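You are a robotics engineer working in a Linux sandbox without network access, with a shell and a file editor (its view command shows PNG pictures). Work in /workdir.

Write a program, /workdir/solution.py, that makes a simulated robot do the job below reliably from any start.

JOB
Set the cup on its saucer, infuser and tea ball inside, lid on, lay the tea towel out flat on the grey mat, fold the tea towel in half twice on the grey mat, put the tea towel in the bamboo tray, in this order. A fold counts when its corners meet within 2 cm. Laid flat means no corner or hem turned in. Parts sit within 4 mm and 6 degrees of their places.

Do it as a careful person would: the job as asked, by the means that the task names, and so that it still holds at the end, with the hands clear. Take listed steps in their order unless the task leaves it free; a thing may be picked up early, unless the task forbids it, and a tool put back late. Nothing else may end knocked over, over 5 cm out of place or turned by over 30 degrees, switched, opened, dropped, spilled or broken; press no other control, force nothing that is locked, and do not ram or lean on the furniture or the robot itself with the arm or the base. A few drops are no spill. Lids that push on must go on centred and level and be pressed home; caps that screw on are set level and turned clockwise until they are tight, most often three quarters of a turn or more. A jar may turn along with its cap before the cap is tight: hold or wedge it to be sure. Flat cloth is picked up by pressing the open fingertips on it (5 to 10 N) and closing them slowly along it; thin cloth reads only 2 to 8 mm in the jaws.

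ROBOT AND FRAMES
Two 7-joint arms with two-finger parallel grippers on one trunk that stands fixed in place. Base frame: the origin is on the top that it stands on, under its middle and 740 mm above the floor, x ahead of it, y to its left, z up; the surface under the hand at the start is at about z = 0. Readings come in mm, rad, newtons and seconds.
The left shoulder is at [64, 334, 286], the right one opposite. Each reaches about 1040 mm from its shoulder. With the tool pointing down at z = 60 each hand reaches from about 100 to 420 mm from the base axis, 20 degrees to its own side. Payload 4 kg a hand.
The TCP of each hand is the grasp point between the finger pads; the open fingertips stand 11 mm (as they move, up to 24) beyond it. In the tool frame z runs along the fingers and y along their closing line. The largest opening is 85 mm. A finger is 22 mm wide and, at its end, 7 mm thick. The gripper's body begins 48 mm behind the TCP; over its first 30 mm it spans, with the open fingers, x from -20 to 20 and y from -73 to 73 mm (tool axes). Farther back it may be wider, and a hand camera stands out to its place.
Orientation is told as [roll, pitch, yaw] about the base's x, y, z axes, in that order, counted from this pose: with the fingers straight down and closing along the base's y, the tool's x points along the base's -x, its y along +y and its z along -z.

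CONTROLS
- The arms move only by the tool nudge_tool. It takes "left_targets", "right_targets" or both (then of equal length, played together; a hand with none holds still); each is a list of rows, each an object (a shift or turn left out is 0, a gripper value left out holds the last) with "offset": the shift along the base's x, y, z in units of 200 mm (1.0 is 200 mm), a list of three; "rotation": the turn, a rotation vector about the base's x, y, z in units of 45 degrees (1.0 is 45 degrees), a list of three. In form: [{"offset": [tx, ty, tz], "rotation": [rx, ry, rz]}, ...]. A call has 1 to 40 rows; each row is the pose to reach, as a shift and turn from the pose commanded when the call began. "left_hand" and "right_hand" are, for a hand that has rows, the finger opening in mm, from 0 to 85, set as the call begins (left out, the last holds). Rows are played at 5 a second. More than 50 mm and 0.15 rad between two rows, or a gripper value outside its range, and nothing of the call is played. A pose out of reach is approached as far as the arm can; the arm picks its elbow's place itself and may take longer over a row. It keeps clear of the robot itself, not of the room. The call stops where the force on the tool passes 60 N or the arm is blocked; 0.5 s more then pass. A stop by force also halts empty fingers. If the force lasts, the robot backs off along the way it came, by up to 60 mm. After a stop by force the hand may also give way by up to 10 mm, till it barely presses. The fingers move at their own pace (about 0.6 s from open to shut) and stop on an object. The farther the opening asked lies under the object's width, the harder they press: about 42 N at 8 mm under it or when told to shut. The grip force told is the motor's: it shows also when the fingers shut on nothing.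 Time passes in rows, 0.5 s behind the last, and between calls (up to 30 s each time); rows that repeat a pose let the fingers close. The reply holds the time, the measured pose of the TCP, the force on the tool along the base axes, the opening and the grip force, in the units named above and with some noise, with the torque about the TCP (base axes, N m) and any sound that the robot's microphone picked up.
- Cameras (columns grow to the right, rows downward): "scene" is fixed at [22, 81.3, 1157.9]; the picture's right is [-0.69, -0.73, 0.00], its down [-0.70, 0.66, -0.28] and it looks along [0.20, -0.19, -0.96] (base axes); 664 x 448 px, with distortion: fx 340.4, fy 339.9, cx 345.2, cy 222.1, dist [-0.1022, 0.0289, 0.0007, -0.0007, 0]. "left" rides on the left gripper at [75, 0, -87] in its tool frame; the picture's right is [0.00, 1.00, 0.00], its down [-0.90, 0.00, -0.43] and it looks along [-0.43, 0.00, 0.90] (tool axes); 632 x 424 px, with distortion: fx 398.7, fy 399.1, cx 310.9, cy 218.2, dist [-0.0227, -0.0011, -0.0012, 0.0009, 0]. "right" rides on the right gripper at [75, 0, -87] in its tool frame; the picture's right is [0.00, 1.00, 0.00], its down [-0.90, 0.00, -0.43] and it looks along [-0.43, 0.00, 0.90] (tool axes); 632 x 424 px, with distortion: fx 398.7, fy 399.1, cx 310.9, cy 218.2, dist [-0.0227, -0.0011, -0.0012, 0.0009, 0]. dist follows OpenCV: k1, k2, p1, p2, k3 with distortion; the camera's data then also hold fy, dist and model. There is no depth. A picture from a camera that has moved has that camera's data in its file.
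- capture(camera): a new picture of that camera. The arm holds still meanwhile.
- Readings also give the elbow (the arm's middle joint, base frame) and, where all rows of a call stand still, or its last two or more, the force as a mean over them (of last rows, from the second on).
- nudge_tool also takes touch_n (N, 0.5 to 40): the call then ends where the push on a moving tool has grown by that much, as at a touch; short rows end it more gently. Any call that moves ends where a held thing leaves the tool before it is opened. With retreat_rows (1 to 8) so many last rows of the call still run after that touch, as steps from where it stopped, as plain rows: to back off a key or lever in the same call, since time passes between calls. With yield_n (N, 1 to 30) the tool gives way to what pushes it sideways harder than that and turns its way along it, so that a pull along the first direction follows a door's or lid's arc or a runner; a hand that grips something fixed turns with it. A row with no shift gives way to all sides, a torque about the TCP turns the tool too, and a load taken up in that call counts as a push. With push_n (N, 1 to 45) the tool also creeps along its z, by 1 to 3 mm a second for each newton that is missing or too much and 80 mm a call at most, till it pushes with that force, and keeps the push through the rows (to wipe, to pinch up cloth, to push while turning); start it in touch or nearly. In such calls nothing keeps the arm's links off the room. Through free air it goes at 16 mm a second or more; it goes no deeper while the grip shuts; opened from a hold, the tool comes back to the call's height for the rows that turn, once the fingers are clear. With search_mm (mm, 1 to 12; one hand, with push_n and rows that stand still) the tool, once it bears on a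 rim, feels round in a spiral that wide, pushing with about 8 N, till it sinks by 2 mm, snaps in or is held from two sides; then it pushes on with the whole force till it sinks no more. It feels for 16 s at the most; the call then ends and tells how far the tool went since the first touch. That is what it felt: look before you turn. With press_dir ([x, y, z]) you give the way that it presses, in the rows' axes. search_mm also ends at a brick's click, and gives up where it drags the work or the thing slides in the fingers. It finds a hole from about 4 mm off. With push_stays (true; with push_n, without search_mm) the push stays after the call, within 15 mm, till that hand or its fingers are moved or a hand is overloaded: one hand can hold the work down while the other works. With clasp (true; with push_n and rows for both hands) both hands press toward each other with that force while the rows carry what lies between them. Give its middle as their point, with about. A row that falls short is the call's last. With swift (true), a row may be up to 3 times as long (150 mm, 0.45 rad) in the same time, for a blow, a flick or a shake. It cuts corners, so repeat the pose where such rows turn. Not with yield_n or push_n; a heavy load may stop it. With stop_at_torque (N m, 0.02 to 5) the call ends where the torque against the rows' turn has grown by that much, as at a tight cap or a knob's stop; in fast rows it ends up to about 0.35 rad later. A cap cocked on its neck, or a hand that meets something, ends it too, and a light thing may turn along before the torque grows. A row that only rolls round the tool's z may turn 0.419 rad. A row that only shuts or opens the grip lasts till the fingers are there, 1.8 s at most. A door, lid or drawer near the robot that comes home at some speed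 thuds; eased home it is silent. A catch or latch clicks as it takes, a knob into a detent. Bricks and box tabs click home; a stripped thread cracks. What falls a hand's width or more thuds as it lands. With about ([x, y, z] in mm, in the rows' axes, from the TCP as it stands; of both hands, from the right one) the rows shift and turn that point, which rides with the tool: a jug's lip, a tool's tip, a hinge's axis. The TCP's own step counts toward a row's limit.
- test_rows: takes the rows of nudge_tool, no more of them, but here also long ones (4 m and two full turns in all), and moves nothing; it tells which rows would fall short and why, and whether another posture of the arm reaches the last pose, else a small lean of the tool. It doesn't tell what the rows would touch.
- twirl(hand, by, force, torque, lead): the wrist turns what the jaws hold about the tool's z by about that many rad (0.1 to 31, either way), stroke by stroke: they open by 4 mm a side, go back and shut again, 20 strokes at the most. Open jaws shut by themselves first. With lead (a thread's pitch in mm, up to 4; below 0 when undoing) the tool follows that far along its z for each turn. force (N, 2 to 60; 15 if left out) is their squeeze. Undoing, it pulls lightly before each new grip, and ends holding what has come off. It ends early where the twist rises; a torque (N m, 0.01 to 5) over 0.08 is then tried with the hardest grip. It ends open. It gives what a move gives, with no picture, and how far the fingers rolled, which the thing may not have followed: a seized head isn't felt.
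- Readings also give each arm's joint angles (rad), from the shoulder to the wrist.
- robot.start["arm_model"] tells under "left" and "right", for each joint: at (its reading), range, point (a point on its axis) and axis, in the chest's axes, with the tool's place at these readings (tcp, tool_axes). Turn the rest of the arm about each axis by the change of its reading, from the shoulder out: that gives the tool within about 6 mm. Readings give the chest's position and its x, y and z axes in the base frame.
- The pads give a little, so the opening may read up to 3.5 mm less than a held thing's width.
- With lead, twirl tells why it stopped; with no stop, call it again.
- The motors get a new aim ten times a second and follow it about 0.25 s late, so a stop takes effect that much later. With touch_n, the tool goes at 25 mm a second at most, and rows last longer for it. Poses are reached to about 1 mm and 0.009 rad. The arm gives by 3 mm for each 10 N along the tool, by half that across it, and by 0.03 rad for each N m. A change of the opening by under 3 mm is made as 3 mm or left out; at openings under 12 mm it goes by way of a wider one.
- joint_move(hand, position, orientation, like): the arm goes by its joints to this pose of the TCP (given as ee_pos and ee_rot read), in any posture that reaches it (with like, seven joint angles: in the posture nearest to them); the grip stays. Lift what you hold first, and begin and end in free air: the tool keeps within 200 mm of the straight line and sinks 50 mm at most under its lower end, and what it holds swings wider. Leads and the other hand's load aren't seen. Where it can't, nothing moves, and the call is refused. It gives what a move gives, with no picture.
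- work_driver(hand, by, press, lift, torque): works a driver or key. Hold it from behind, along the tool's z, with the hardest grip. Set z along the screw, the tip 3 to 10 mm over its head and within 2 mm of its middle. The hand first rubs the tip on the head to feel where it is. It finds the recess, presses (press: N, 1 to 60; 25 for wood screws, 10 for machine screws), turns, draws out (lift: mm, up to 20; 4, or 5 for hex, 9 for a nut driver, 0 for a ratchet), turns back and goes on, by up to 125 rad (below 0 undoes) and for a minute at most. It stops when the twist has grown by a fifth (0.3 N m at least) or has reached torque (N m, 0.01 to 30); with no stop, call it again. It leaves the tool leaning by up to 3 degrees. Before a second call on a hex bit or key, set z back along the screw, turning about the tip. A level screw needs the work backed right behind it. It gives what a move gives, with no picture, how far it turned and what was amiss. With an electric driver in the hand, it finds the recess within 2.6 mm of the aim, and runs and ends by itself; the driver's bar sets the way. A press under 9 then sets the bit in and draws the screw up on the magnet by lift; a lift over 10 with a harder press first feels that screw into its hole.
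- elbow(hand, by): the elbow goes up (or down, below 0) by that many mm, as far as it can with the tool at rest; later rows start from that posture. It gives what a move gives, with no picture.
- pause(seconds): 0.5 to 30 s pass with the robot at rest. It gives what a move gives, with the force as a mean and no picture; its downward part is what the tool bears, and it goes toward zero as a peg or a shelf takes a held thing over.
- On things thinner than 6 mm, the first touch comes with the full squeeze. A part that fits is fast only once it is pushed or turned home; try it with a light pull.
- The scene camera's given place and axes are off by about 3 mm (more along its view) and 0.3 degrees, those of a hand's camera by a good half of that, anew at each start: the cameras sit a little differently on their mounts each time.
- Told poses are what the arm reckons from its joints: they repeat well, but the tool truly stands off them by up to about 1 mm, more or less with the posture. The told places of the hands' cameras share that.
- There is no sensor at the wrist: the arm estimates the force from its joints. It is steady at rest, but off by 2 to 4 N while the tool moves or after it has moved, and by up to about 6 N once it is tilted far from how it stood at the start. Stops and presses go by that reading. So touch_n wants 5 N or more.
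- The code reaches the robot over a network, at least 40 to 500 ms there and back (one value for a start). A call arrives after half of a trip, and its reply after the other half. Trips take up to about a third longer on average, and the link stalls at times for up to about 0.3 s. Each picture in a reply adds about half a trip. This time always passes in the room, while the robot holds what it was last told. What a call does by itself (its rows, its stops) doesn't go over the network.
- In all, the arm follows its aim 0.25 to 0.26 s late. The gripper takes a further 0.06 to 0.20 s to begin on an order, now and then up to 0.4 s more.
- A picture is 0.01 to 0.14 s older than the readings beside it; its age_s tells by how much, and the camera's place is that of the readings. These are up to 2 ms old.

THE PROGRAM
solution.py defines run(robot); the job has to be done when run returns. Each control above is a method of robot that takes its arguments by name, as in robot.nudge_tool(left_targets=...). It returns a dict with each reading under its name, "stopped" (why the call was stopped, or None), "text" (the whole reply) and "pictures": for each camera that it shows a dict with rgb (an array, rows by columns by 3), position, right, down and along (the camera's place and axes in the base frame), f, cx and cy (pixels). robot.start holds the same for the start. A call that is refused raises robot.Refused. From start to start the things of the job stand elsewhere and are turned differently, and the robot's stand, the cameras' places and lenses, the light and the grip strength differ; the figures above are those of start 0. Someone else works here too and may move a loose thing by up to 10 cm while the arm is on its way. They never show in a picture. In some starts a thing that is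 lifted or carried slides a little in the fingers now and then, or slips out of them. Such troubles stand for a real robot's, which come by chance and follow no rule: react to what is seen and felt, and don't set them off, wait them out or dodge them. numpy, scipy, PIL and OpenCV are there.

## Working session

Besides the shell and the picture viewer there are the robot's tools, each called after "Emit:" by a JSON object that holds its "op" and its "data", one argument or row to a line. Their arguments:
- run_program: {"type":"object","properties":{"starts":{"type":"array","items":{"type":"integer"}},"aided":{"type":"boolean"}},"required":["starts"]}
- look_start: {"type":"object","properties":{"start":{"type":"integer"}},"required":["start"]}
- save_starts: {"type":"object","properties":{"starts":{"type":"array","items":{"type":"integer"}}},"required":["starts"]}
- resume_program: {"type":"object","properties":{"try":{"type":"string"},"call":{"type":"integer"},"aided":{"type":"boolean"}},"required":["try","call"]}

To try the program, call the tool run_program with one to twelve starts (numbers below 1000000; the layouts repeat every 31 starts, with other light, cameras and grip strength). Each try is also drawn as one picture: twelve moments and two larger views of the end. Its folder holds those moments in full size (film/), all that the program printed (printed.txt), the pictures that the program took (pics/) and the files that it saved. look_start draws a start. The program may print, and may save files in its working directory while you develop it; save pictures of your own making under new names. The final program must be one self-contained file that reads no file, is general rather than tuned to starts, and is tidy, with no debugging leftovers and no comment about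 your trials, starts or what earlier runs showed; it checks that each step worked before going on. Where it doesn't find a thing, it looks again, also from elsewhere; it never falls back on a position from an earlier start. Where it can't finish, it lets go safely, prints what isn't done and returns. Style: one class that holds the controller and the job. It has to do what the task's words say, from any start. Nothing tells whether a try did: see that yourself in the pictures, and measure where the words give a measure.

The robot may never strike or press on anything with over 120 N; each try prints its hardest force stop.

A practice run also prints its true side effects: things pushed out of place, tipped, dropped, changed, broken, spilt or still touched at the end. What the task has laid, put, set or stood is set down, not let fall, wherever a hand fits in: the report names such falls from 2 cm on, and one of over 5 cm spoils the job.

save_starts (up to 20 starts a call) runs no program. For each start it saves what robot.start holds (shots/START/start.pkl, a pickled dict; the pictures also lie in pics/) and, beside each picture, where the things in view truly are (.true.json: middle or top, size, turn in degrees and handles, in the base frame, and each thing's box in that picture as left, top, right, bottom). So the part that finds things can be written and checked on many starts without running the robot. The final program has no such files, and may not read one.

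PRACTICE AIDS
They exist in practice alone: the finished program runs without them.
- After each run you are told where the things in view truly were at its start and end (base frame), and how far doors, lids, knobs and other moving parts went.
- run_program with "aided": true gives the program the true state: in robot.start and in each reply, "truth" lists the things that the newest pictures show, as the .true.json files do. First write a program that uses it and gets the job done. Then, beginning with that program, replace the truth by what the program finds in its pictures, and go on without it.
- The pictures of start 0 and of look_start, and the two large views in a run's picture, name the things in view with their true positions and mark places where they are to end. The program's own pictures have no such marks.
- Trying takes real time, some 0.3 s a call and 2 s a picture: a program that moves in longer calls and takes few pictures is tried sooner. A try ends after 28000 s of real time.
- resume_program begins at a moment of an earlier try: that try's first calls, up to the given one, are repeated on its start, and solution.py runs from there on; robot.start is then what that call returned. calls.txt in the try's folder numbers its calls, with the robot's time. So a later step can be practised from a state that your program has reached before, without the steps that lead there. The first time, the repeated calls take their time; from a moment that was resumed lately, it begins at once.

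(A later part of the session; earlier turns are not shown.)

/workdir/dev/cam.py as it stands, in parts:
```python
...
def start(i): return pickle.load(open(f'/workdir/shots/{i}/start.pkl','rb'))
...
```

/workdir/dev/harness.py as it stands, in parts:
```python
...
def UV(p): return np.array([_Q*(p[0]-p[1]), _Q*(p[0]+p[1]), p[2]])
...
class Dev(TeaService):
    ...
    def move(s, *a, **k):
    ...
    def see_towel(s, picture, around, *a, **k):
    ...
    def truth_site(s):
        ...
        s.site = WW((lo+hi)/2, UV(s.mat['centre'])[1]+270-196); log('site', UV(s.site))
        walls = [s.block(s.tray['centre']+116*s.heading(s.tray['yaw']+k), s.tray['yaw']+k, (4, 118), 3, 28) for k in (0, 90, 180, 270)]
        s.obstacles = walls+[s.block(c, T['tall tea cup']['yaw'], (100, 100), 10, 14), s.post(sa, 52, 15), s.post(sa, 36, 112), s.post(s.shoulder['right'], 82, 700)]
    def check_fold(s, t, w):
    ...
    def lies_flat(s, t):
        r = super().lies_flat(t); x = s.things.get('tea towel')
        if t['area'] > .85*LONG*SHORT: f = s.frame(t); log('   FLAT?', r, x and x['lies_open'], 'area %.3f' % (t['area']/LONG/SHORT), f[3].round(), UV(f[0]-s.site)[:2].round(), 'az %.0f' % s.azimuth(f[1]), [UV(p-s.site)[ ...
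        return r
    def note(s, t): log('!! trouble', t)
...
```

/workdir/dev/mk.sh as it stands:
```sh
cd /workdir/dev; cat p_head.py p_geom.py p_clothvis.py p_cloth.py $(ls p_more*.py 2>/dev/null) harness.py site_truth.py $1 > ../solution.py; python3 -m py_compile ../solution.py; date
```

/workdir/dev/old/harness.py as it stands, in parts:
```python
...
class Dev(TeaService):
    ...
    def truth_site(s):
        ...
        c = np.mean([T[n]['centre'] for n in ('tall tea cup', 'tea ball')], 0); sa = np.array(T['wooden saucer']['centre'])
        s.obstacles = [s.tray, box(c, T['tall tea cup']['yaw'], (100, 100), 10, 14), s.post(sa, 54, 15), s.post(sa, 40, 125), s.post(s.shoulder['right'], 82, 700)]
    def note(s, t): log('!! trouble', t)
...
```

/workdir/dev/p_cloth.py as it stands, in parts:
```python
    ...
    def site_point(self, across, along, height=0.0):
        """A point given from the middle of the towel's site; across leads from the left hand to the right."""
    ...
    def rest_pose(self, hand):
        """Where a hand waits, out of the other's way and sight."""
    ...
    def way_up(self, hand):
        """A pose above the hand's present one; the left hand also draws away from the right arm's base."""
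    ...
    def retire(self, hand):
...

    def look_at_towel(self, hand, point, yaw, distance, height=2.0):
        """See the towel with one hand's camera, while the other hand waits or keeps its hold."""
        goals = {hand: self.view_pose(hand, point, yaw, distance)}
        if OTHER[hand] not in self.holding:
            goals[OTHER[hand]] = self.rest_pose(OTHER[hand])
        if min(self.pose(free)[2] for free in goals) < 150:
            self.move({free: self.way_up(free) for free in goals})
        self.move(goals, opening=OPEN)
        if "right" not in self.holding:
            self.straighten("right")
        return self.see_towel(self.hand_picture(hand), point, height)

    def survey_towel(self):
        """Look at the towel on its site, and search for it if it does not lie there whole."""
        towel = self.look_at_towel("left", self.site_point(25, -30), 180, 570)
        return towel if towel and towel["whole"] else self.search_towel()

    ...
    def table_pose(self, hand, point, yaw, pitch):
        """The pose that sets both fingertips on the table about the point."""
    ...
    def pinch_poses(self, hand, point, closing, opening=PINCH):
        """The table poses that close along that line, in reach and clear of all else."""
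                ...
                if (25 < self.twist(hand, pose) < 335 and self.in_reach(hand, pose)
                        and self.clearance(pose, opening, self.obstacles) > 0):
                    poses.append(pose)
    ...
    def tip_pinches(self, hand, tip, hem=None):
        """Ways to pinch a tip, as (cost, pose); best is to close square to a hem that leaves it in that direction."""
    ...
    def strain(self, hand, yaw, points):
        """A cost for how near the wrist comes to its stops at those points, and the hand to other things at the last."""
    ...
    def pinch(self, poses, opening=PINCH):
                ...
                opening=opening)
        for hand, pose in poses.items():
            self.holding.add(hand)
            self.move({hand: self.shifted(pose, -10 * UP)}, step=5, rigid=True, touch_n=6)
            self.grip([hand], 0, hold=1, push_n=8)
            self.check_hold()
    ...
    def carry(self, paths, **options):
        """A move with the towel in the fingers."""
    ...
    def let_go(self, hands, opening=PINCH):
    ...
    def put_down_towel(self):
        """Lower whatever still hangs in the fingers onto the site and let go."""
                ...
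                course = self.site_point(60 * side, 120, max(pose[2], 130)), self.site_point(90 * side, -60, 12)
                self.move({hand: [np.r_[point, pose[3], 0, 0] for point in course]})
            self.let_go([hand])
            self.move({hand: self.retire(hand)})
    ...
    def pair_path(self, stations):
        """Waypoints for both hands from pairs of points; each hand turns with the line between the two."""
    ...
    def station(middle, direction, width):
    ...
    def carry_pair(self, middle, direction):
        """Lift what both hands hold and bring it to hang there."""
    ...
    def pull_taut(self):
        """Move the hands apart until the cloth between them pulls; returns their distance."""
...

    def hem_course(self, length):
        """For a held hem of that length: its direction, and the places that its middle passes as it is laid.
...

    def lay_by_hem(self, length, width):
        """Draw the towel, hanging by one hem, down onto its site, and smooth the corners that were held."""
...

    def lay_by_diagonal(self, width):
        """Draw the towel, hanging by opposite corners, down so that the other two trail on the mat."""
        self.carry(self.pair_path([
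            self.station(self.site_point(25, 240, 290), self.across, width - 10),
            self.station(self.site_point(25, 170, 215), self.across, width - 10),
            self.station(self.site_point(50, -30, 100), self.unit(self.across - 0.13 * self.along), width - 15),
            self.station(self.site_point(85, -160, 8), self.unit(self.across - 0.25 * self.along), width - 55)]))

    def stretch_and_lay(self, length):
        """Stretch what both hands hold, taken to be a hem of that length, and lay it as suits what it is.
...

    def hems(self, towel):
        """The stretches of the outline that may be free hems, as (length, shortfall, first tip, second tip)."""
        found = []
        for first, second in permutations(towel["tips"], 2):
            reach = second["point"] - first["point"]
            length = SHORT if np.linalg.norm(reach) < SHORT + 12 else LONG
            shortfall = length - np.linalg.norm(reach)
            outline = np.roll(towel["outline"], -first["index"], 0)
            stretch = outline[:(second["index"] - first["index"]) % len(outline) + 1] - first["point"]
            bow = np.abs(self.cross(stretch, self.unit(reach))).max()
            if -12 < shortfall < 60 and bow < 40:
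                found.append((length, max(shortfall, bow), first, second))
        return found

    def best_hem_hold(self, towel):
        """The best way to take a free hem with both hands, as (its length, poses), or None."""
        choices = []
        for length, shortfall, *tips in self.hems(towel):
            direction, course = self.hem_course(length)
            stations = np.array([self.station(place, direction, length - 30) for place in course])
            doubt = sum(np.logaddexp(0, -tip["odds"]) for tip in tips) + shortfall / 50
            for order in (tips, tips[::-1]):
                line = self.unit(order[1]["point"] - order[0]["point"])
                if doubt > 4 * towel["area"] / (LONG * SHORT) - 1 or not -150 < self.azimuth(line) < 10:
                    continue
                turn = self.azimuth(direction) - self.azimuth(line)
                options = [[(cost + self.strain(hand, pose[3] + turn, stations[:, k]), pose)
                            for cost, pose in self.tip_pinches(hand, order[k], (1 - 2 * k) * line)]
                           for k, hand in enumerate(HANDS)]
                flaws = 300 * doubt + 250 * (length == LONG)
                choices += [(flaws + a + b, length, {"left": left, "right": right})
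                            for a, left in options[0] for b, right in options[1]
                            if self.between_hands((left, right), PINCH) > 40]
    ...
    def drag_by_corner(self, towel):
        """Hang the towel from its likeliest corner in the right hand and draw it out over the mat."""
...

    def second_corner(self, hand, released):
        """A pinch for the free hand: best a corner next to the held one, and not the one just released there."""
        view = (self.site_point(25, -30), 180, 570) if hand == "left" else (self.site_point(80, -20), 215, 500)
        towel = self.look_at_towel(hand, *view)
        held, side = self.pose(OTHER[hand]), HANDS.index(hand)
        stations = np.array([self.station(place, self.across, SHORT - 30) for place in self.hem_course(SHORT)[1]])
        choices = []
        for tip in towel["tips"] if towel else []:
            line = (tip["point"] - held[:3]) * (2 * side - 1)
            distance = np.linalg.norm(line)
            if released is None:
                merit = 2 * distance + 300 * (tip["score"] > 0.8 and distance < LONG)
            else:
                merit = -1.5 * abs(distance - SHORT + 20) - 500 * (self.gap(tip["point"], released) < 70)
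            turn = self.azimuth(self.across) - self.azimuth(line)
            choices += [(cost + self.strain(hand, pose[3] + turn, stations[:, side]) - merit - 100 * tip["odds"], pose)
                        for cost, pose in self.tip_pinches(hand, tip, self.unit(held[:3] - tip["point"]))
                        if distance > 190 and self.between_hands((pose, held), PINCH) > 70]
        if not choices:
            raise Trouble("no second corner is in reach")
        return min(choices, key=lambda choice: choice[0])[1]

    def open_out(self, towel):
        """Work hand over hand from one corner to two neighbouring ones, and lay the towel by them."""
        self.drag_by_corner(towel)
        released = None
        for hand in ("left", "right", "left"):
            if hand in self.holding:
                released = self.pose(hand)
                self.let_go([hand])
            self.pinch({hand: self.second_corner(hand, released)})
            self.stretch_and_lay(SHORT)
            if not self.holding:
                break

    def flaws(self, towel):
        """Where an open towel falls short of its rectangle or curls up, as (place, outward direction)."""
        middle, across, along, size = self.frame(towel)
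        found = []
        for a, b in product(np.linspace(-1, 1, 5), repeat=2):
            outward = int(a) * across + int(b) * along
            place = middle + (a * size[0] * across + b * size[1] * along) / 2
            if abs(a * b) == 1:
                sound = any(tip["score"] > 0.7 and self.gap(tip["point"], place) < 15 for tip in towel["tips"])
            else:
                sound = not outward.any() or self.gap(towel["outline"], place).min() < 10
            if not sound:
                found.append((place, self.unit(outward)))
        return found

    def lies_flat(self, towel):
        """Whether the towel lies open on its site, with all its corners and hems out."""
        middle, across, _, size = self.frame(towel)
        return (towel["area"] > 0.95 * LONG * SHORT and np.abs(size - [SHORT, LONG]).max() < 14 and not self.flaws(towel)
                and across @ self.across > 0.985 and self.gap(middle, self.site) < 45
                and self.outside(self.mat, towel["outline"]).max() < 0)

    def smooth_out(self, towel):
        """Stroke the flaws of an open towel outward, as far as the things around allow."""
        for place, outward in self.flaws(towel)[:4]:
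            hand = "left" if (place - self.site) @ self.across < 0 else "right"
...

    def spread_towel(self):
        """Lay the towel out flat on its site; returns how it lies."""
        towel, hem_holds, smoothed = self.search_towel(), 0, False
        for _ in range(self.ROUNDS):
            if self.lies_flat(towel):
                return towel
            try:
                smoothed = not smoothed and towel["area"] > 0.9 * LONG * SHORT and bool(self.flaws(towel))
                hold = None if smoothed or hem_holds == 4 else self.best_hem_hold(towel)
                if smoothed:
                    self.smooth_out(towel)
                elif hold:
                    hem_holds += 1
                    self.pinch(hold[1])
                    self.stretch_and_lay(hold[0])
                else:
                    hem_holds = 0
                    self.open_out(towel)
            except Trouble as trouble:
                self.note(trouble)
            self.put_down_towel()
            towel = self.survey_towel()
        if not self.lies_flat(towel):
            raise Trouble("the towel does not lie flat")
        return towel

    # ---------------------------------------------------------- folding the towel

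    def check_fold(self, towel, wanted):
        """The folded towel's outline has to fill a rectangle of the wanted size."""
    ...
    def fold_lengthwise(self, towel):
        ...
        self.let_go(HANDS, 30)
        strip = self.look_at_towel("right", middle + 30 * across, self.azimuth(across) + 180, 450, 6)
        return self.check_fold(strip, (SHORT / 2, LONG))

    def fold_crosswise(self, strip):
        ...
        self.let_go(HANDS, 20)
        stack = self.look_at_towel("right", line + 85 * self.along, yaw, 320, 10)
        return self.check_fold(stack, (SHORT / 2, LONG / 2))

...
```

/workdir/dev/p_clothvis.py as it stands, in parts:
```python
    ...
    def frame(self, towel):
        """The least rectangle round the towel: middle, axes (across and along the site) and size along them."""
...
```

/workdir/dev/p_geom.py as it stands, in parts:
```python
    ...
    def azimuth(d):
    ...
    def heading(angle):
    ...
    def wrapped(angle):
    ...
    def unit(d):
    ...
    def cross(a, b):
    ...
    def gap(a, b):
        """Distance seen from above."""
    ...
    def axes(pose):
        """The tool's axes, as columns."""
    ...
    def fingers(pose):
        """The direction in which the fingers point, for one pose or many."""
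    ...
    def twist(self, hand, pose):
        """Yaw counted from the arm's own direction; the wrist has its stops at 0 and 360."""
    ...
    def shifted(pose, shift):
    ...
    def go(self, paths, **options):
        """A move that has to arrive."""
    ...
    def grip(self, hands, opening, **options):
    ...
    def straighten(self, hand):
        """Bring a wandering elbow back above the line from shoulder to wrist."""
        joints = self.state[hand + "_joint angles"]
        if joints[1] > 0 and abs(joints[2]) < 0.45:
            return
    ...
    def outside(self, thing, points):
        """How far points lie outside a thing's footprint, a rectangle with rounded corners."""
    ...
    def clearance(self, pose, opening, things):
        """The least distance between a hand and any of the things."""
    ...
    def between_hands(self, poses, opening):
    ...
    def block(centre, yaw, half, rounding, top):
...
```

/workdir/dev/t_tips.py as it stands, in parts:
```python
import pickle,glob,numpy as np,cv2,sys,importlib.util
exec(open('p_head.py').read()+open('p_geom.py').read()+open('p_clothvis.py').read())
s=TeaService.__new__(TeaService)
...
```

View /workdir/dev/o.png

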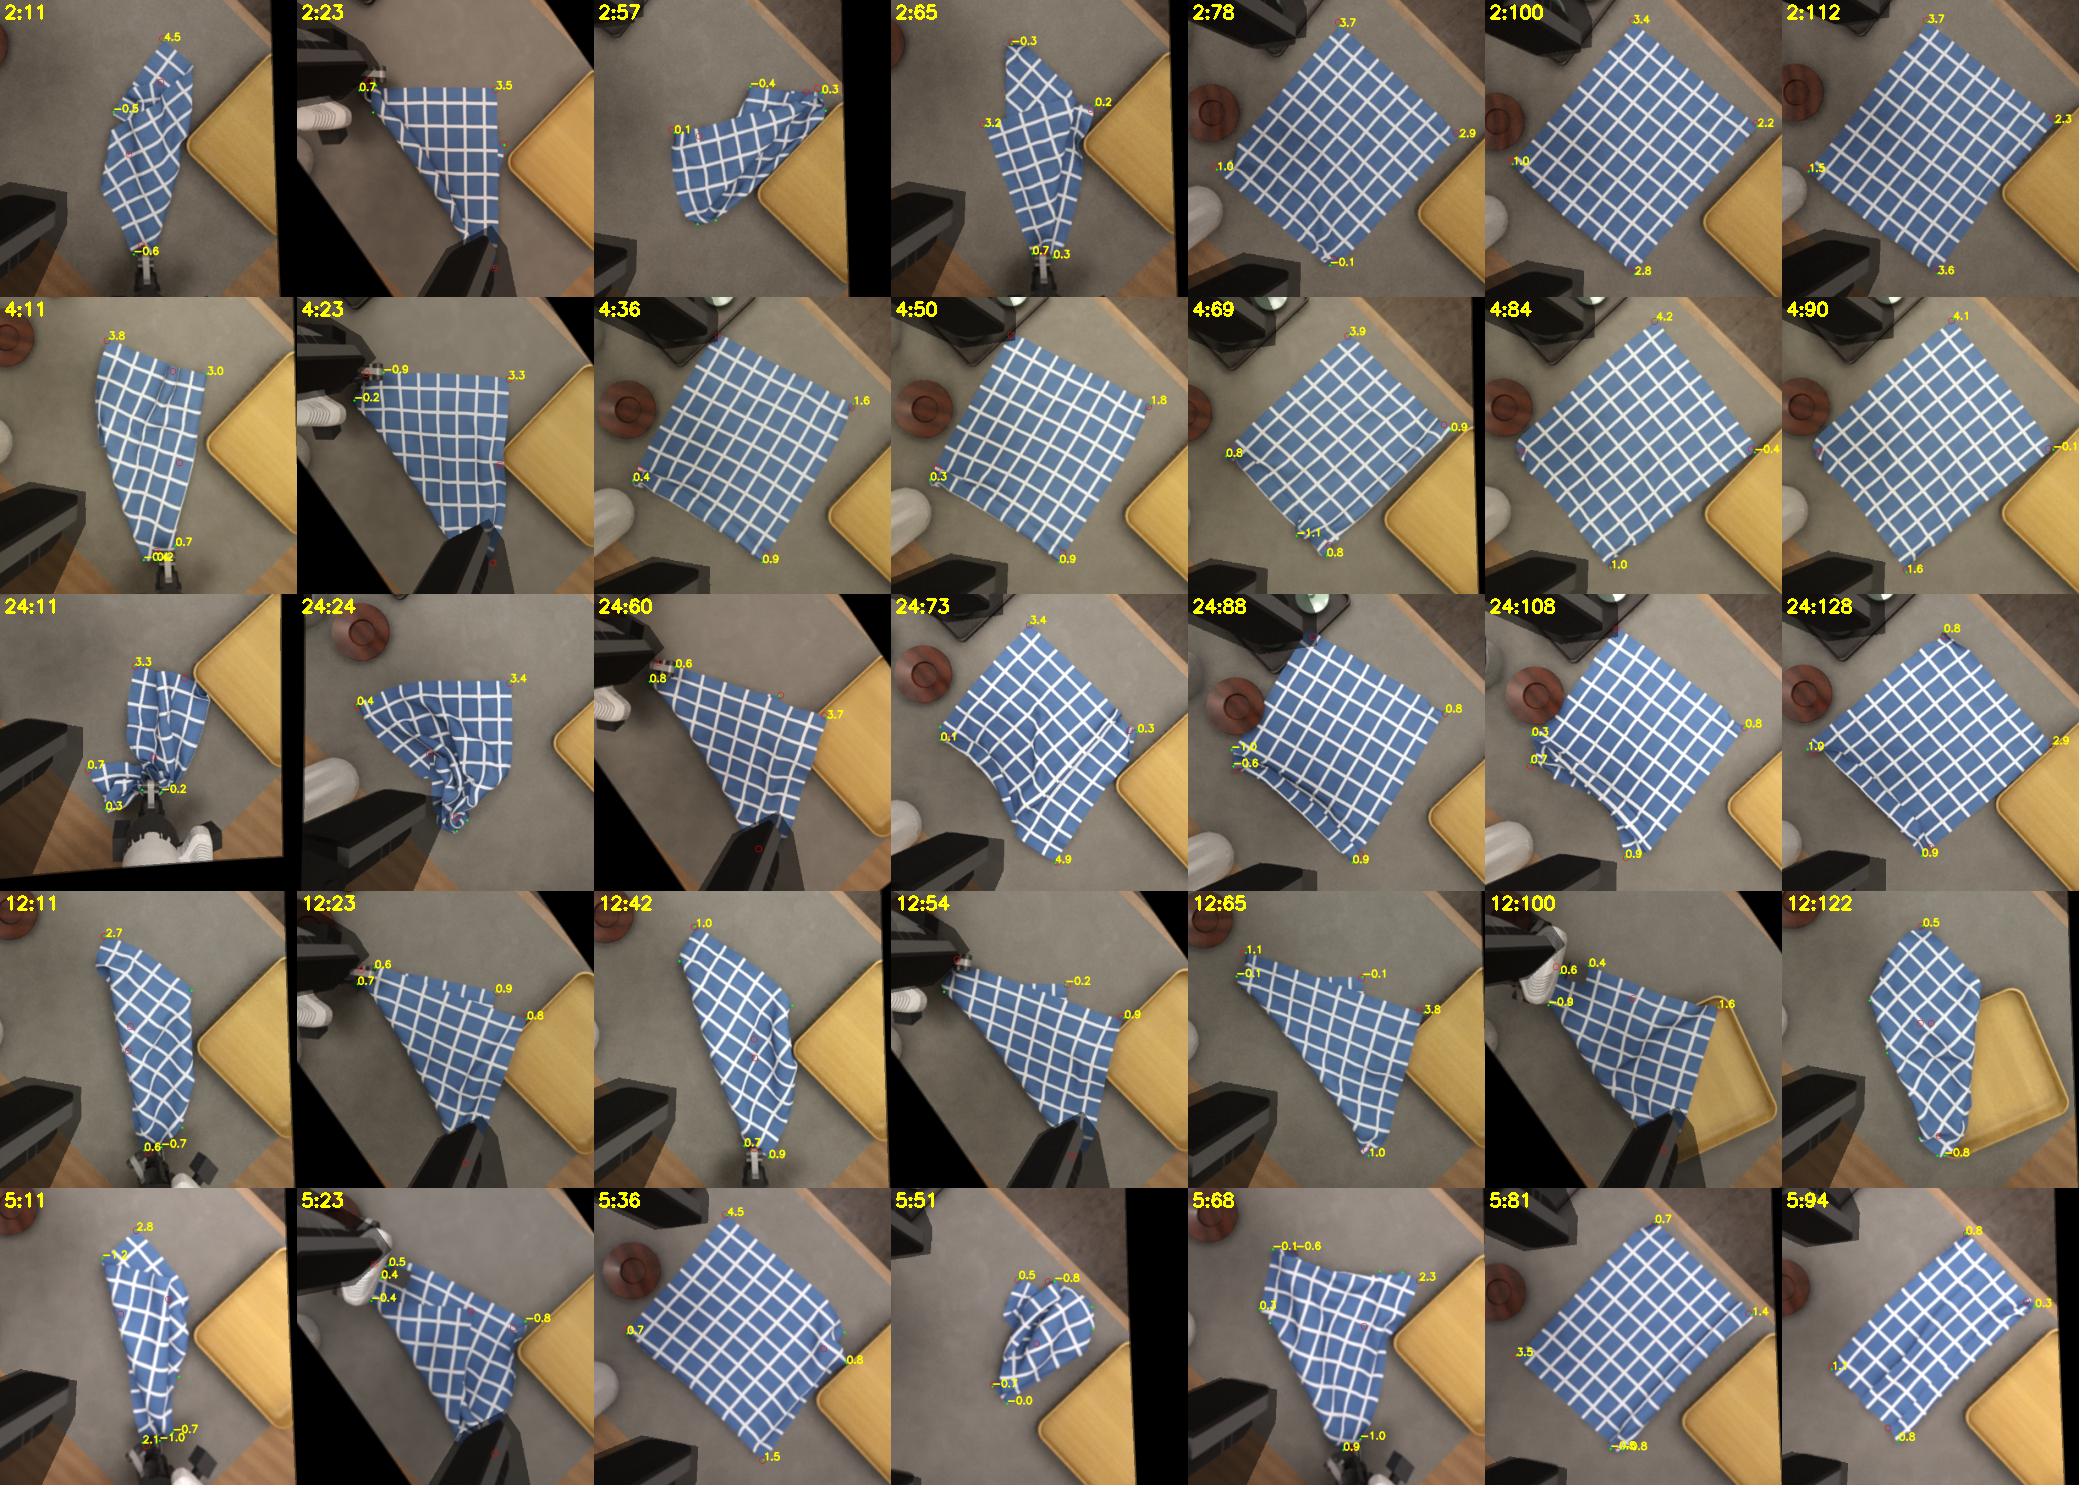

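```bash
cd /workdir/dev; cat > t_cov.py <<'E'
from t_off import *
m,s=load(1)
def cover(hand,point,yaw,dist,pitch=-20):
    pose=s.view_pose(hand,point,yaw,dist,pitch); s.move({hand:pose},opening=85); pose=s.pose(hand)
    P=dict(s.robot.start['pictures'][hand]); A=s.axes(pose)
    P['position']=pose[:3]+A@m.CAMERA_PLACE; P['right']=A@[0,1,0]; P['along']=A@s.unit(m.CAMERA_AXIS); P['down']=np.cross(P['along'],P['right'])
    s.capture=lambda h:P
    P=s.hand_picture(hand); _,seen,org=s.top_view(P,s.site,450)
    out=[]
    for v in (-240,-180,-120,0,120,180,220):
        us=[u for u in range(-320,321,10) if seen[tuple((s.site_point(u,v)-org)[1::-1].astype(int))]]
        out.append((v,min(us,default=None),max(us,default=None)))
    w=pose[:3]-m.WRIST*s.fingers(pose)-s.shoulder[hand]
    print(hand,yaw,dist,m.UV(pose).round(),pose[4:].round(),'wrist out %.0f'%np.hypot(*w[:2]),out)
cover('left',s.site_point(25,-30),180,570)
for d in (520,570,620):
    for u in (0,-30): cover('left',s.site_point(u,-20),135,d)
cover('left',s.site_point(-20,-20),150,600)
cover('right',s.site_point(30,0),135,450)
cover('right',s.site_point(0,0),135,500)
cover('left',s.site_point(0,0),135,450)
cover('right',s.site_point(80,-20),215,500)
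cover('right',s.site_point(120,40),215,450,-10)
cover('right',s.site_point(100,60),225,400,-12)
E
python3 t_cov.py
```

```text
left 180 570 [352. 105. 435.] [-24.   7.] wrist out 482 [(-240, -230, 320), (-180, -280, 320), (-120, -320, 320), (0, -210, 320), (120, -300, 250), (180, -320, 190), (220, -310, 150)]
left 135 520 [379. 108. 390.] [-20.   0.] wrist out 485 [(-240, -310, 230), (-180, -310, 230), (-120, -310, 230), (0, -310, 230), (120, -310, 230), (180, -310, 230), (220, -90, 230)]
left 135 520 [349. 108. 390.] [-20.   0.] wrist out 457 [(-240, -120, 200), (-180, -320, 200), (-120, -320, 200), (0, -320, 200), (120, -320, 200), (180, -320, 200), (220, -120, 200)]
left 135 570 [380. 108. 440.] [-20.   0.] wrist out 486 [(-240, -320, 260), (-180, -320, 260), (-120, -320, 260), (0, -320, 260), (120, -320, 260), (180, -320, 260), (220, -320, 260)]
left 135 570 [350. 108. 440.] [-20.   0.] wrist out 458 [(-240, -320, 230), (-180, -320, 230), (-120, -320, 230), (0, -320, 230), (120, -320, 230), (180, -320, 230), (220, -130, 230)]
left 135 620 [377. 110. 490.] [-20.   0.] wrist out 481 [(-240, -320, 280), (-180, -320, 280), (-120, -320, 280), (0, -320, 280), (120, -320, 280), (180, -320, 280), (220, -320, 280)]
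left 135 620 [352. 108. 490.] [-20.   0.] wrist out 460 [(-240, -320, 250), (-180, -320, 250), (-120, -320, 250), (0, -320, 250), (120, -320, 250), (180, -320, 250), (220, -140, 250)]
left 150 600 [361. 104. 470.] [-20.   0.] wrist out 486 [(-240, -320, 320), (-180, -320, 300), (-120, -320, 290), (0, -320, 250), (120, -320, 220), (180, -180, 210), (220, -190, 200)]
right 135 450 [407. 128. 320.] [-20.   0.] wrist out 320 [(-240, -60, 230), (-180, -240, 230), (-120, -240, 230), (0, -240, 230), (120, -240, 230), (180, -240, 230), (220, -50, 230)]
right 135 500 [378. 128. 370.] [-20.   0.] wrist out 320 [(-240, -90, 220), (-180, -300, 220), (-120, -300, 220), (0, -300, 220), (120, -300, 220), (180, -300, 220), (220, -80, 220)]
left 135 450 [377. 128. 320.] [-20.   0.] wrist out 477 [(-240, -90, 200), (-180, -270, 200), (-120, -270, 200), (0, -270, 200), (120, -270, 200), (180, -270, 200), (220, -80, 200)]
right 215 500 [473.  90. 370.] [-20.  -0.] wrist out 245 [(-240, -160, 210), (-180, -120, 220), (-120, -110, 320), (0, -310, 320), (120, -290, 320), (180, -270, 260), (220, -260, 30)]
right 215 450 [523. 204. 318.] [-10.  -0.] wrist out 413 [(-240, -110, 260), (-180, -120, 250), (-120, -70, 250), (0, -270, 320), (120, -220, 320), (180, -190, 320), (220, -180, 210)]
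right 225 400 [496. 205. 270.] [-12.   0.] wrist out 394 [(-240, None, None), (-180, -80, 270), (-120, -50, 250), (0, -220, 320), (120, -200, 320), (180, -190, 320), (220, -180, 320)]
```

```bash
cd /workdir/dev; mkdir -p old/055; cp p_*.py harness.py old/055/; python3 - <<'E'
import re
s=open('p_cloth.py').read()
def rep(a,b):
    global s
    assert s.count(a)==1,(s.count(a),a); s=s.replace(a,b)
def method(name,new):
    global s
    m=re.search(r'(    @staticmethod\n)?    def '+name+r'\(.*?(?=\n    def |\n    @|\n    # ---|\Z)',s,re.S); assert m,name
    s=s[:m.start()]+new.lstrip('\n')+s[m.end()+(0 if new else 1):]
method('look_at_towel','''
    def look_at_towel(self, hand, point, yaw, distance, height=2.0):
        """See the towel with one hand's camera, while the other hand waits or keeps its hold."""
        goals = {hand: self.view_pose(hand, point, yaw, distance, -20 if hand == "left" else -12)}
        if OTHER[hand] not in self.holding:
            goals[OTHER[hand]] = self.rest_pose(OTHER[hand])
        if min(self.pose(free)[2] for free in goals) < 150:
            self.move({free: self.way_up(free) for free in goals})
        self.move(goals, opening=OPEN)
        return self.see_towel(self.hand_picture(hand), point, height)
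''')
method('survey_towel','''
    def survey_towel(self, point, distance=550, height=2.0):
        """Look at the towel where it should lie, and search for it if it does not show there whole."""
        towel = self.look_at_towel("left", point, self.azimuth(self.across) + 180, distance, height)
        return towel if towel and towel["whole"] else self.search_towel(height)
''')
method('search_towel','''
    def search_towel(self, height=2.0):
        """Look for the towel with the right hand, wherever the overhead camera or the last look suggests."""
        self.move({hand: self.retire(hand) for hand in HANDS})
        around = self.site_point(250, -120)
        towel = self.see_towel(self.capture("scene"), around)
        for yaw in (180, 135, 225):
            around = towel["centre"] if towel else around
            towel = self.look_at_towel("right", around, yaw, 530, height) or towel
            if towel and towel["whole"]:
                break
        if not towel:
            raise Trouble("the towel is not to be seen")
        return towel
''')
rep('self.clearance(pose, opening, self.obstacles) > 0):','self.clearance(pose, opening, self.obstacles) > 1):')
method('pinch','''
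    def press_down(self, poses, opening):
        """Bring the hands to just above those table poses; any other free hand makes way."""
        for hand in set(HANDS) - set(poses) - self.holding:
            if self.gap(self.pose(hand), self.rest_pose(hand)) > 20:
                self.go({hand: self.retire(hand)})
        self.go({hand: self.shifted(pose, 150 * UP) for hand, pose in poses.items()}, opening=opening)
        for hand in poses:
            self.straighten(hand)
        self.go({hand: self.shifted(pose, 12 * UP) for hand, pose in poses.items()})
        for hand, pose in poses.items():
            self.move({hand: self.shifted(pose, -10 * UP)}, step=5, rigid=True, touch_n=6)
            yield hand

    def pinch(self, poses, opening=PINCH):
        """Press the open fingertips on the cloth and shut them."""
        for hand in self.press_down(poses, opening):
            self.holding.add(hand)
            self.grip([hand], 0, hold=1, push_n=8)
            if self.width(hand) < 1.7:
                raise Trouble("the pinch has not caught the towel")
'''.replace('''    def press_down(self, poses, opening):
        """Bring the hands to just above those table poses; any other free hand makes way."""''','''    def hover(self, poses, opening):
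        """Bring the hands to just above those table poses; any other free hand makes way."""''').replace('''        for hand, pose in poses.items():
            self.move({hand: self.shifted(pose, -10 * UP)}, step=5, rigid=True, touch_n=6)
            yield hand
''','').replace('''        for hand in self.press_down(poses, opening):
''','''        self.hover(poses, opening)
        for hand, pose in poses.items():
            self.move({hand: self.shifted(pose, -10 * UP)}, step=5, rigid=True, touch_n=6)
'''))
rep('''                self.move({hand: [np.r_[point, pose[3], 0, 0] for point in course]})
''','''                if self.move({hand: [np.r_[point, pose[3], 0, 0] for point in course]}) == "fell short":
                    self.straighten(hand)
                    self.move({hand: np.r_[course[1], pose[3], 0, 0]})
''')
method('stroke','')
method('hem_course','''
    def hem_course(self, length=SHORT):
        """The places that the middle of a held hem of that length passes as the towel is laid.

        The towel is drawn over the table's edge first, so that its far hem trails.
        """
        if length == SHORT:
            course = (0, 150, 380), (0, 270, 365), (0, 270, 325), (0, 150, 290), (0, -102, 35), (0, -147, 4)
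        else:
            course = (75, 150, 380), (75, 270, 305), (75, 270, 265), (75, 150, 230), (75, -90, 35), (75, -135, 4)
        return [self.site_point(*place) for place in course]

    def hem_stations(self, hand):
        """The points that this hand passes as it lays the towel by a short hem."""
        return [self.station(place, self.across, SHORT - 30)[HANDS.index(hand)] for place in self.hem_course()]
''')
method('lay_by_hem','''
    def lay_by_hem(self, width):
        """Draw the towel, hanging by one hem, down onto its site."""
        course = self.hem_course(SHORT if width < SHORT else LONG)
        self.go(self.pair_path([self.station(place, self.across, width - 10) for place in course[1:]]), step=38)
        self.let_go(HANDS)
''')
method('lay_by_diagonal','''
    def lay_by_diagonal(self, width):
        """Draw the towel, hanging by opposite corners, down so that the other two trail on the mat."""
        course = (-165, 240, 290, 10), (-160, 170, 215, 10), (-135, -20, 100, 15), (-115, -130, 8, 45)
        self.carry(self.pair_path([(self.site_point(*left), self.site_point(*left) + (width - slack) * self.across)
                                   for *left, slack in course]))
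''')
method('stretch_and_lay','''
    def stretch_and_lay(self):
        """Stretch what both hands hold and lay it as suits what it is; on a diagonal they keep their hold."""
        self.carry_pair(self.hem_course()[0], self.across)
        width = self.pull_taut()
        if width > LONG:
            self.lay_by_diagonal(width)
        else:
            self.lay_by_hem(width)
''')
method('hems','''
    def hems(self, towel):
        """The stretches of the outline that may be free short hems, as (doubt, first tip, second tip)."""
        found = []
        for first, second in permutations(towel["tips"], 2):
            reach = second["point"] - first["point"]
            shortfall = SHORT - np.linalg.norm(reach)
            outline = np.roll(towel["outline"], -first["index"], 0)
            stretch = outline[:(second["index"] - first["index"]) % len(outline) + 1] - first["point"]
            bow = np.abs(self.cross(stretch, self.unit(reach))).max()
            doubt = np.logaddexp(0, [-first["odds"], -second["odds"]]).sum() + max(shortfall, bow) / 60
            if -12 < shortfall < 90 and bow < 45 and doubt < 4 * towel["area"] / (LONG * SHORT) - 0.8:
                found.append((doubt, first, second))
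        return found
''')
method('best_hem_hold','''
    def best_hem_hold(self, towel):
        """The best poses in which to take a free short hem with both hands, or None."""
        choices = []
        for doubt, *tips in self.hems(towel):
            for order in (tips, tips[::-1]):
                line = self.unit(order[1]["point"] - order[0]["point"])
                turn = self.wrapped(self.azimuth(self.across) - self.azimuth(line))
                if not -55 < turn < 110:
                    continue
                options = [[(cost + self.strain(hand, pose[3] + turn, self.hem_stations(hand)), pose)
                            for cost, pose in self.tip_pinches(hand, order[k], (1 - 2 * k) * line)]
                           for k, hand in enumerate(HANDS)]
                choices += [(300 * doubt + a + b, {"left": left, "right": right})
                            for a, left in options[0] for b, right in options[1]
                            if self.between_hands((left, right), PINCH) > 40]
        return min(choices, key=lambda choice: choice[0])[1] if choices else None
''')
method('second_corner','''
    def second_corner(self, hand, released):
        """A pinch for the free hand: best a corner a short hem away from the held one.

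        If the hand has just released a corner, nothing else will do.
        """
        view = (self.site_point(25, -30), 180, 570) if hand == "left" else (self.site_point(80, 30), 215, 450)
        towel = self.look_at_towel(hand, *view)
        held, choices = self.pose(OTHER[hand]), []
        for tip in towel["tips"] if towel else []:
            line = (tip["point"] - held[:3]) * (1 if hand == "right" else -1)
            distance = self.gap(tip["point"], held)
            if not released:
                merit = 2 * distance + 300 * (tip["score"] > 0.8 and distance < LONG)
            elif distance < SHORT + 15 and tip["odds"] > 0:
                merit = -1.5 * abs(distance - SHORT + 20)
            else:
                continue
            turn = self.azimuth(self.across) - self.azimuth(line)
            merit += 100 * tip["odds"]
            choices += [(cost + self.strain(hand, pose[3] + turn, self.hem_stations(hand)) - merit, pose)
                        for cost, pose in self.tip_pinches(hand, tip, self.unit(held[:3] - tip["point"]))
                        if distance > 190 and self.between_hands((pose, held), PINCH) > 70]
        if not choices:
            raise Trouble("no second corner is in reach")
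        return min(choices, key=lambda choice: choice[0])[1]
''')
method('open_out','''
    def open_out(self, towel):
        """Work hand over hand from one corner to two neighbouring ones, and lay the towel by them."""
        self.drag_by_corner(towel)
        self.pinch({"left": self.second_corner("left", False)})
        self.stretch_and_lay()
        if self.holding:
            self.let_go(["right"])
            self.pinch({"right": self.second_corner("right", True)})
            self.stretch_and_lay()
''')
method('flaws','''
    def flaws(self, towel):
        """The places where an open towel falls short of its rectangle, counted from the far hem, or curls up."""
        middle, across, along, size = self.frame(towel)
        middle += min(size[1] - LONG, 0) / 2 * along
        found = []
        for a, b in product(np.linspace(-1, 1, 5), repeat=2):
            place = middle + (a * size[0] * across + b * max(size[1], LONG) * along) / 2
            if abs(a * b) == 1:
                sound = any(tip["score"] > 0.7 and self.gap(tip["point"], place) < 15 for tip in towel["tips"])
            else:
                sound = max(abs(a), abs(b)) < 1 or self.gap(towel["outline"], place).min() < 10
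            if not sound:
                found.append(place)
        return found

    def lies_in_place(self, towel):
        """Whether the towel lies open on its site, wholly on the mat, whatever its hems look like."""
        middle, across, _, size = self.frame(towel)
        offset = middle - self.site
        return (towel["area"] > 0.85 * LONG * SHORT and abs(size[0] - SHORT) < 14 and across @ self.across > 0.98
                and abs(offset @ self.across) < 35 and offset @ self.along > -50
                and self.outside(self.mat, towel["outline"]).max() < 0
                and all(self.outside(thing, towel["outline"]).min() > -3 for thing in self.obstacles))
''')
method('lies_flat','''
    def lies_flat(self, towel):
        return self.lies_in_place(towel) and towel["area"] > 0.95 * LONG * SHORT and not self.flaws(towel)
''')
method('smooth_out','''
    def stroke_pose(self, hand, place, outward, anchor):
        """The table pose at which a stroke over that place ends, as far out as the things around allow; or None."""
        for beyond in (18, 10, 2):
            poses = [pose for closing in (outward, np.cross(UP, outward))
                     for pose in self.pinch_poses(hand, place + beyond * outward, closing, 0)
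                     if self.between_hands((self.shifted(pose, -80 * outward), anchor), 0) > 15]
            if poses:
                return min(poses, key=lambda pose: abs(self.twist(hand, pose) - 180) + 3 * abs(pose[4]))
        return None

    def smooth_out(self, towel):
        """Stroke the near hem's flaws outward with shut fingertips, while the other hand holds the towel down."""
        middle, across, along, _ = self.frame(towel)
        for hand in HANDS:
            anchor = self.table_pose(OTHER[hand], middle + 30 * along, self.azimuth(along) + 180, 0)
            strokes = []
            for place in self.flaws(towel):
                outward = self.unit(place - anchor[:3])
                pose = self.stroke_pose(hand, place, outward, anchor)
                if pose is not None and ((place - middle) @ across < -40) == (hand == "left"):
                    strokes += [self.shifted(pose, height * UP - back * outward)
                                for back, height in ((80, 45), (80, 1.5), (0, 1.5), (0, 45))]
            if strokes:
                self.hover({OTHER[hand]: anchor}, 0)
                self.move({OTHER[hand]: self.shifted(anchor, -10 * UP)}, step=5, rigid=True, touch_n=6)
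                self.grip([OTHER[hand]], 0, hold=2, push_n=10, push_stays=True)
                self.go({hand: [self.shifted(strokes[0], 110 * UP), strokes[0]]}, opening=0)
                self.go({hand: strokes[1:]}, step=18)
                self.go({free: self.retire(free) for free in HANDS})
''')
method('spread_towel','''
    def spread_towel(self):
        """Lay the towel out flat on its site; returns how it lies."""
        towel, hem_holds, smooth = self.search_towel(), 0, False
        for _ in range(self.ROUNDS):
            if self.lies_flat(towel):
                return towel
            try:
                smooth = (not smooth and self.lies_in_place(towel)
                          and all((place - towel["centre"]) @ self.along < -140 for place in self.flaws(towel)))
                hold = None if smooth or hem_holds == 5 else self.best_hem_hold(towel)
                if smooth:
                    self.smooth_out(towel)
                elif hold:
                    hem_holds += 1
                    self.pinch(hold)
                    self.stretch_and_lay()
                else:
                    hem_holds = 0
                    self.open_out(towel)
            except Trouble as trouble:
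                self.note(trouble)
            self.put_down_towel()
            towel = self.survey_towel(self.site_point(0, -15))
        if not self.lies_flat(towel):
            raise Trouble("the towel does not lie flat")
        return towel
''')
rep('''        strip = self.look_at_towel("right", middle + 30 * across, self.azimuth(across) + 180, 450, 6)
        return self.check_fold(strip, (SHORT / 2, LONG))''','''        return self.check_fold(self.survey_towel(middle + 10 * across, 510, 6), (SHORT / 2, LONG))''')
rep('''        stack = self.look_at_towel("right", line + 85 * self.along, yaw, 320, 10)
        return self.check_fold(stack, (SHORT / 2, LONG / 2))''','''        return self.check_fold(self.survey_towel(line + 85 * self.along, 340, 10), (SHORT / 2, LONG / 2))''')
open('p_cloth.py','w').write(s)

s=open('p_geom.py').read()
rep("if joints[1] > 0 and abs(joints[2]) < 0.45:","if abs(joints[2]) < 0.7:")
open('p_geom.py','w').write(s)

s=open('harness.py').read()
rep("""        walls = [s.block(s.tray['centre']+116*s.heading(s.tray['yaw']+k), s.tray['yaw']+k, (4, 118), 3, 28) for k in (0, 90, 180, 270)]
        s.obstacles = walls+[""","        s.obstacles = [s.tray, ")
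rep("for p, _ in s.flaws(t)])","for p in s.flaws(t)], 'z', x and [int(c[2]) for c in x['own_corners']], 'sc', [round(float(p['score']), 1) for p in t['tips']])")
rep("if t['area'] > .85*LONG*SHORT:","if t['area'] > .8*LONG*SHORT:")
open('harness.py','w').write(s)
E
sed -n '/def hover/,/def check_hold/p' p_cloth.py; grep -h "joint_move" ../runs/055*/log.txt | sed 's/.*\] \[/[/' | head -30; grep -c "" p_cloth.py
```

```text
    def hover(self, poses, opening):
        """Bring the hands to just above those table poses; any other free hand makes way."""
        for hand in set(HANDS) - set(poses) - self.holding:
            if self.gap(self.pose(hand), self.rest_pose(hand)) > 20:
                self.go({hand: self.retire(hand)})
        self.go({hand: self.shifted(pose, 150 * UP) for hand, pose in poses.items()}, opening=opening)
        for hand in poses:
            self.straighten(hand)
        self.go({hand: self.shifted(pose, 12 * UP) for hand, pose in poses.items()})

    def pinch(self, poses, opening=PINCH):
        """Press the open fingertips on the cloth and shut them."""
        self.hover(poses, opening)
        for hand, pose in poses.items():
            self.move({hand: self.shifted(pose, -10 * UP)}, step=5, rigid=True, touch_n=6)
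            self.holding.add(hand)
            self.grip([hand], 0, hold=1, push_n=8)
            if self.width(hand) < 1.7:
                raise Trouble("the pinch has not caught the towel")

    def check_hold(self):
[-0.11, -0.159, -0.066, 1.787, -0.23, 1.241, 0.702]
[0.52, -0.351, -0.101, 1.911, 0.18, 1.3, -0.642]
[0.627, -0.113, -0.243, 1.745, 0.326, 1.534, -1.665]
[0.119, -0.37, -0.007, 1.925, -0.216, 1.309, 0.691]
[0.522, -0.328, -0.098, 1.901, 0.175, 1.29, -0.646]
[0.492, -0.288, -0.08, 1.874, 0.168, 1.267, -0.592]
[0.408, -0.04, -0.426, 1.681, 0.335, 1.517, -1.635]
[0.162, -0.283, -0.01, 1.874, -0.211, 1.269, 0.648]
[0.565, -0.255, -0.103, 1.855, 0.195, 1.269, -0.705]
[-0.436, 0.407, 0.014, 1.286, -0.003, 1.45, 0.003]
[-0.112, -0.197, -0.101, 1.82, -0.241, 1.237, 0.665]
[-0.112, -0.178, -0.082, 1.801, -0.236, 1.244, 0.684]
[-0.134, -0.18, -0.106, 1.805, -0.237, 1.241, 0.682]
[-0.087, -0.176, -0.072, 1.803, -0.223, 1.239, 0.67]
[-0.003, -0.211, -0.045, 1.827, -0.206, 1.237, 0.606]
[-0.489, 0.344, -0.093, 1.384, 0.035, 1.415, -0.026]
[-0.487, 0.337, -0.084, 1.391, 0.023, 1.408, -0.019]
[0.805, -0.463, -0.038, 1.967, 0.255, 1.403, -0.86]
[0.278, 0.024, -0.543, 1.787, 0.372, 1.367, -1.712]
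[-0.086, -0.185, -0.073, 1.806, -0.225, 1.243, 0.667]
[-0.428, 0.379, 0.009, 1.332, 0.0, 1.436, -0.002]
[0.806, -0.48, -0.017, 1.972, 0.244, 1.412, -0.836]
[-0.353, 0.318, -0.086, 1.421, 0.026, 1.407, -0.021]
[0.136, -0.152, -0.143, 1.773, -0.136, 1.197, 0.358]
[0.902, -0.204, -0.136, 1.819, 0.281, 1.351, -1.072]
[0.88, -0.227, -0.138, 1.831, 0.267, 1.361, -1.052]
[-0.026, -0.23, -0.093, 1.838, -0.213, 1.239, 0.583]
[0.773, -0.398, -0.038, 1.936, 0.237, 1.367, -0.829]
[0.73, -0.145, -0.218, 1.772, 0.319, 1.569, -1.738]
[0.108, -0.422, -0.035, 1.946, -0.223, 1.339, 0.663]
465
```

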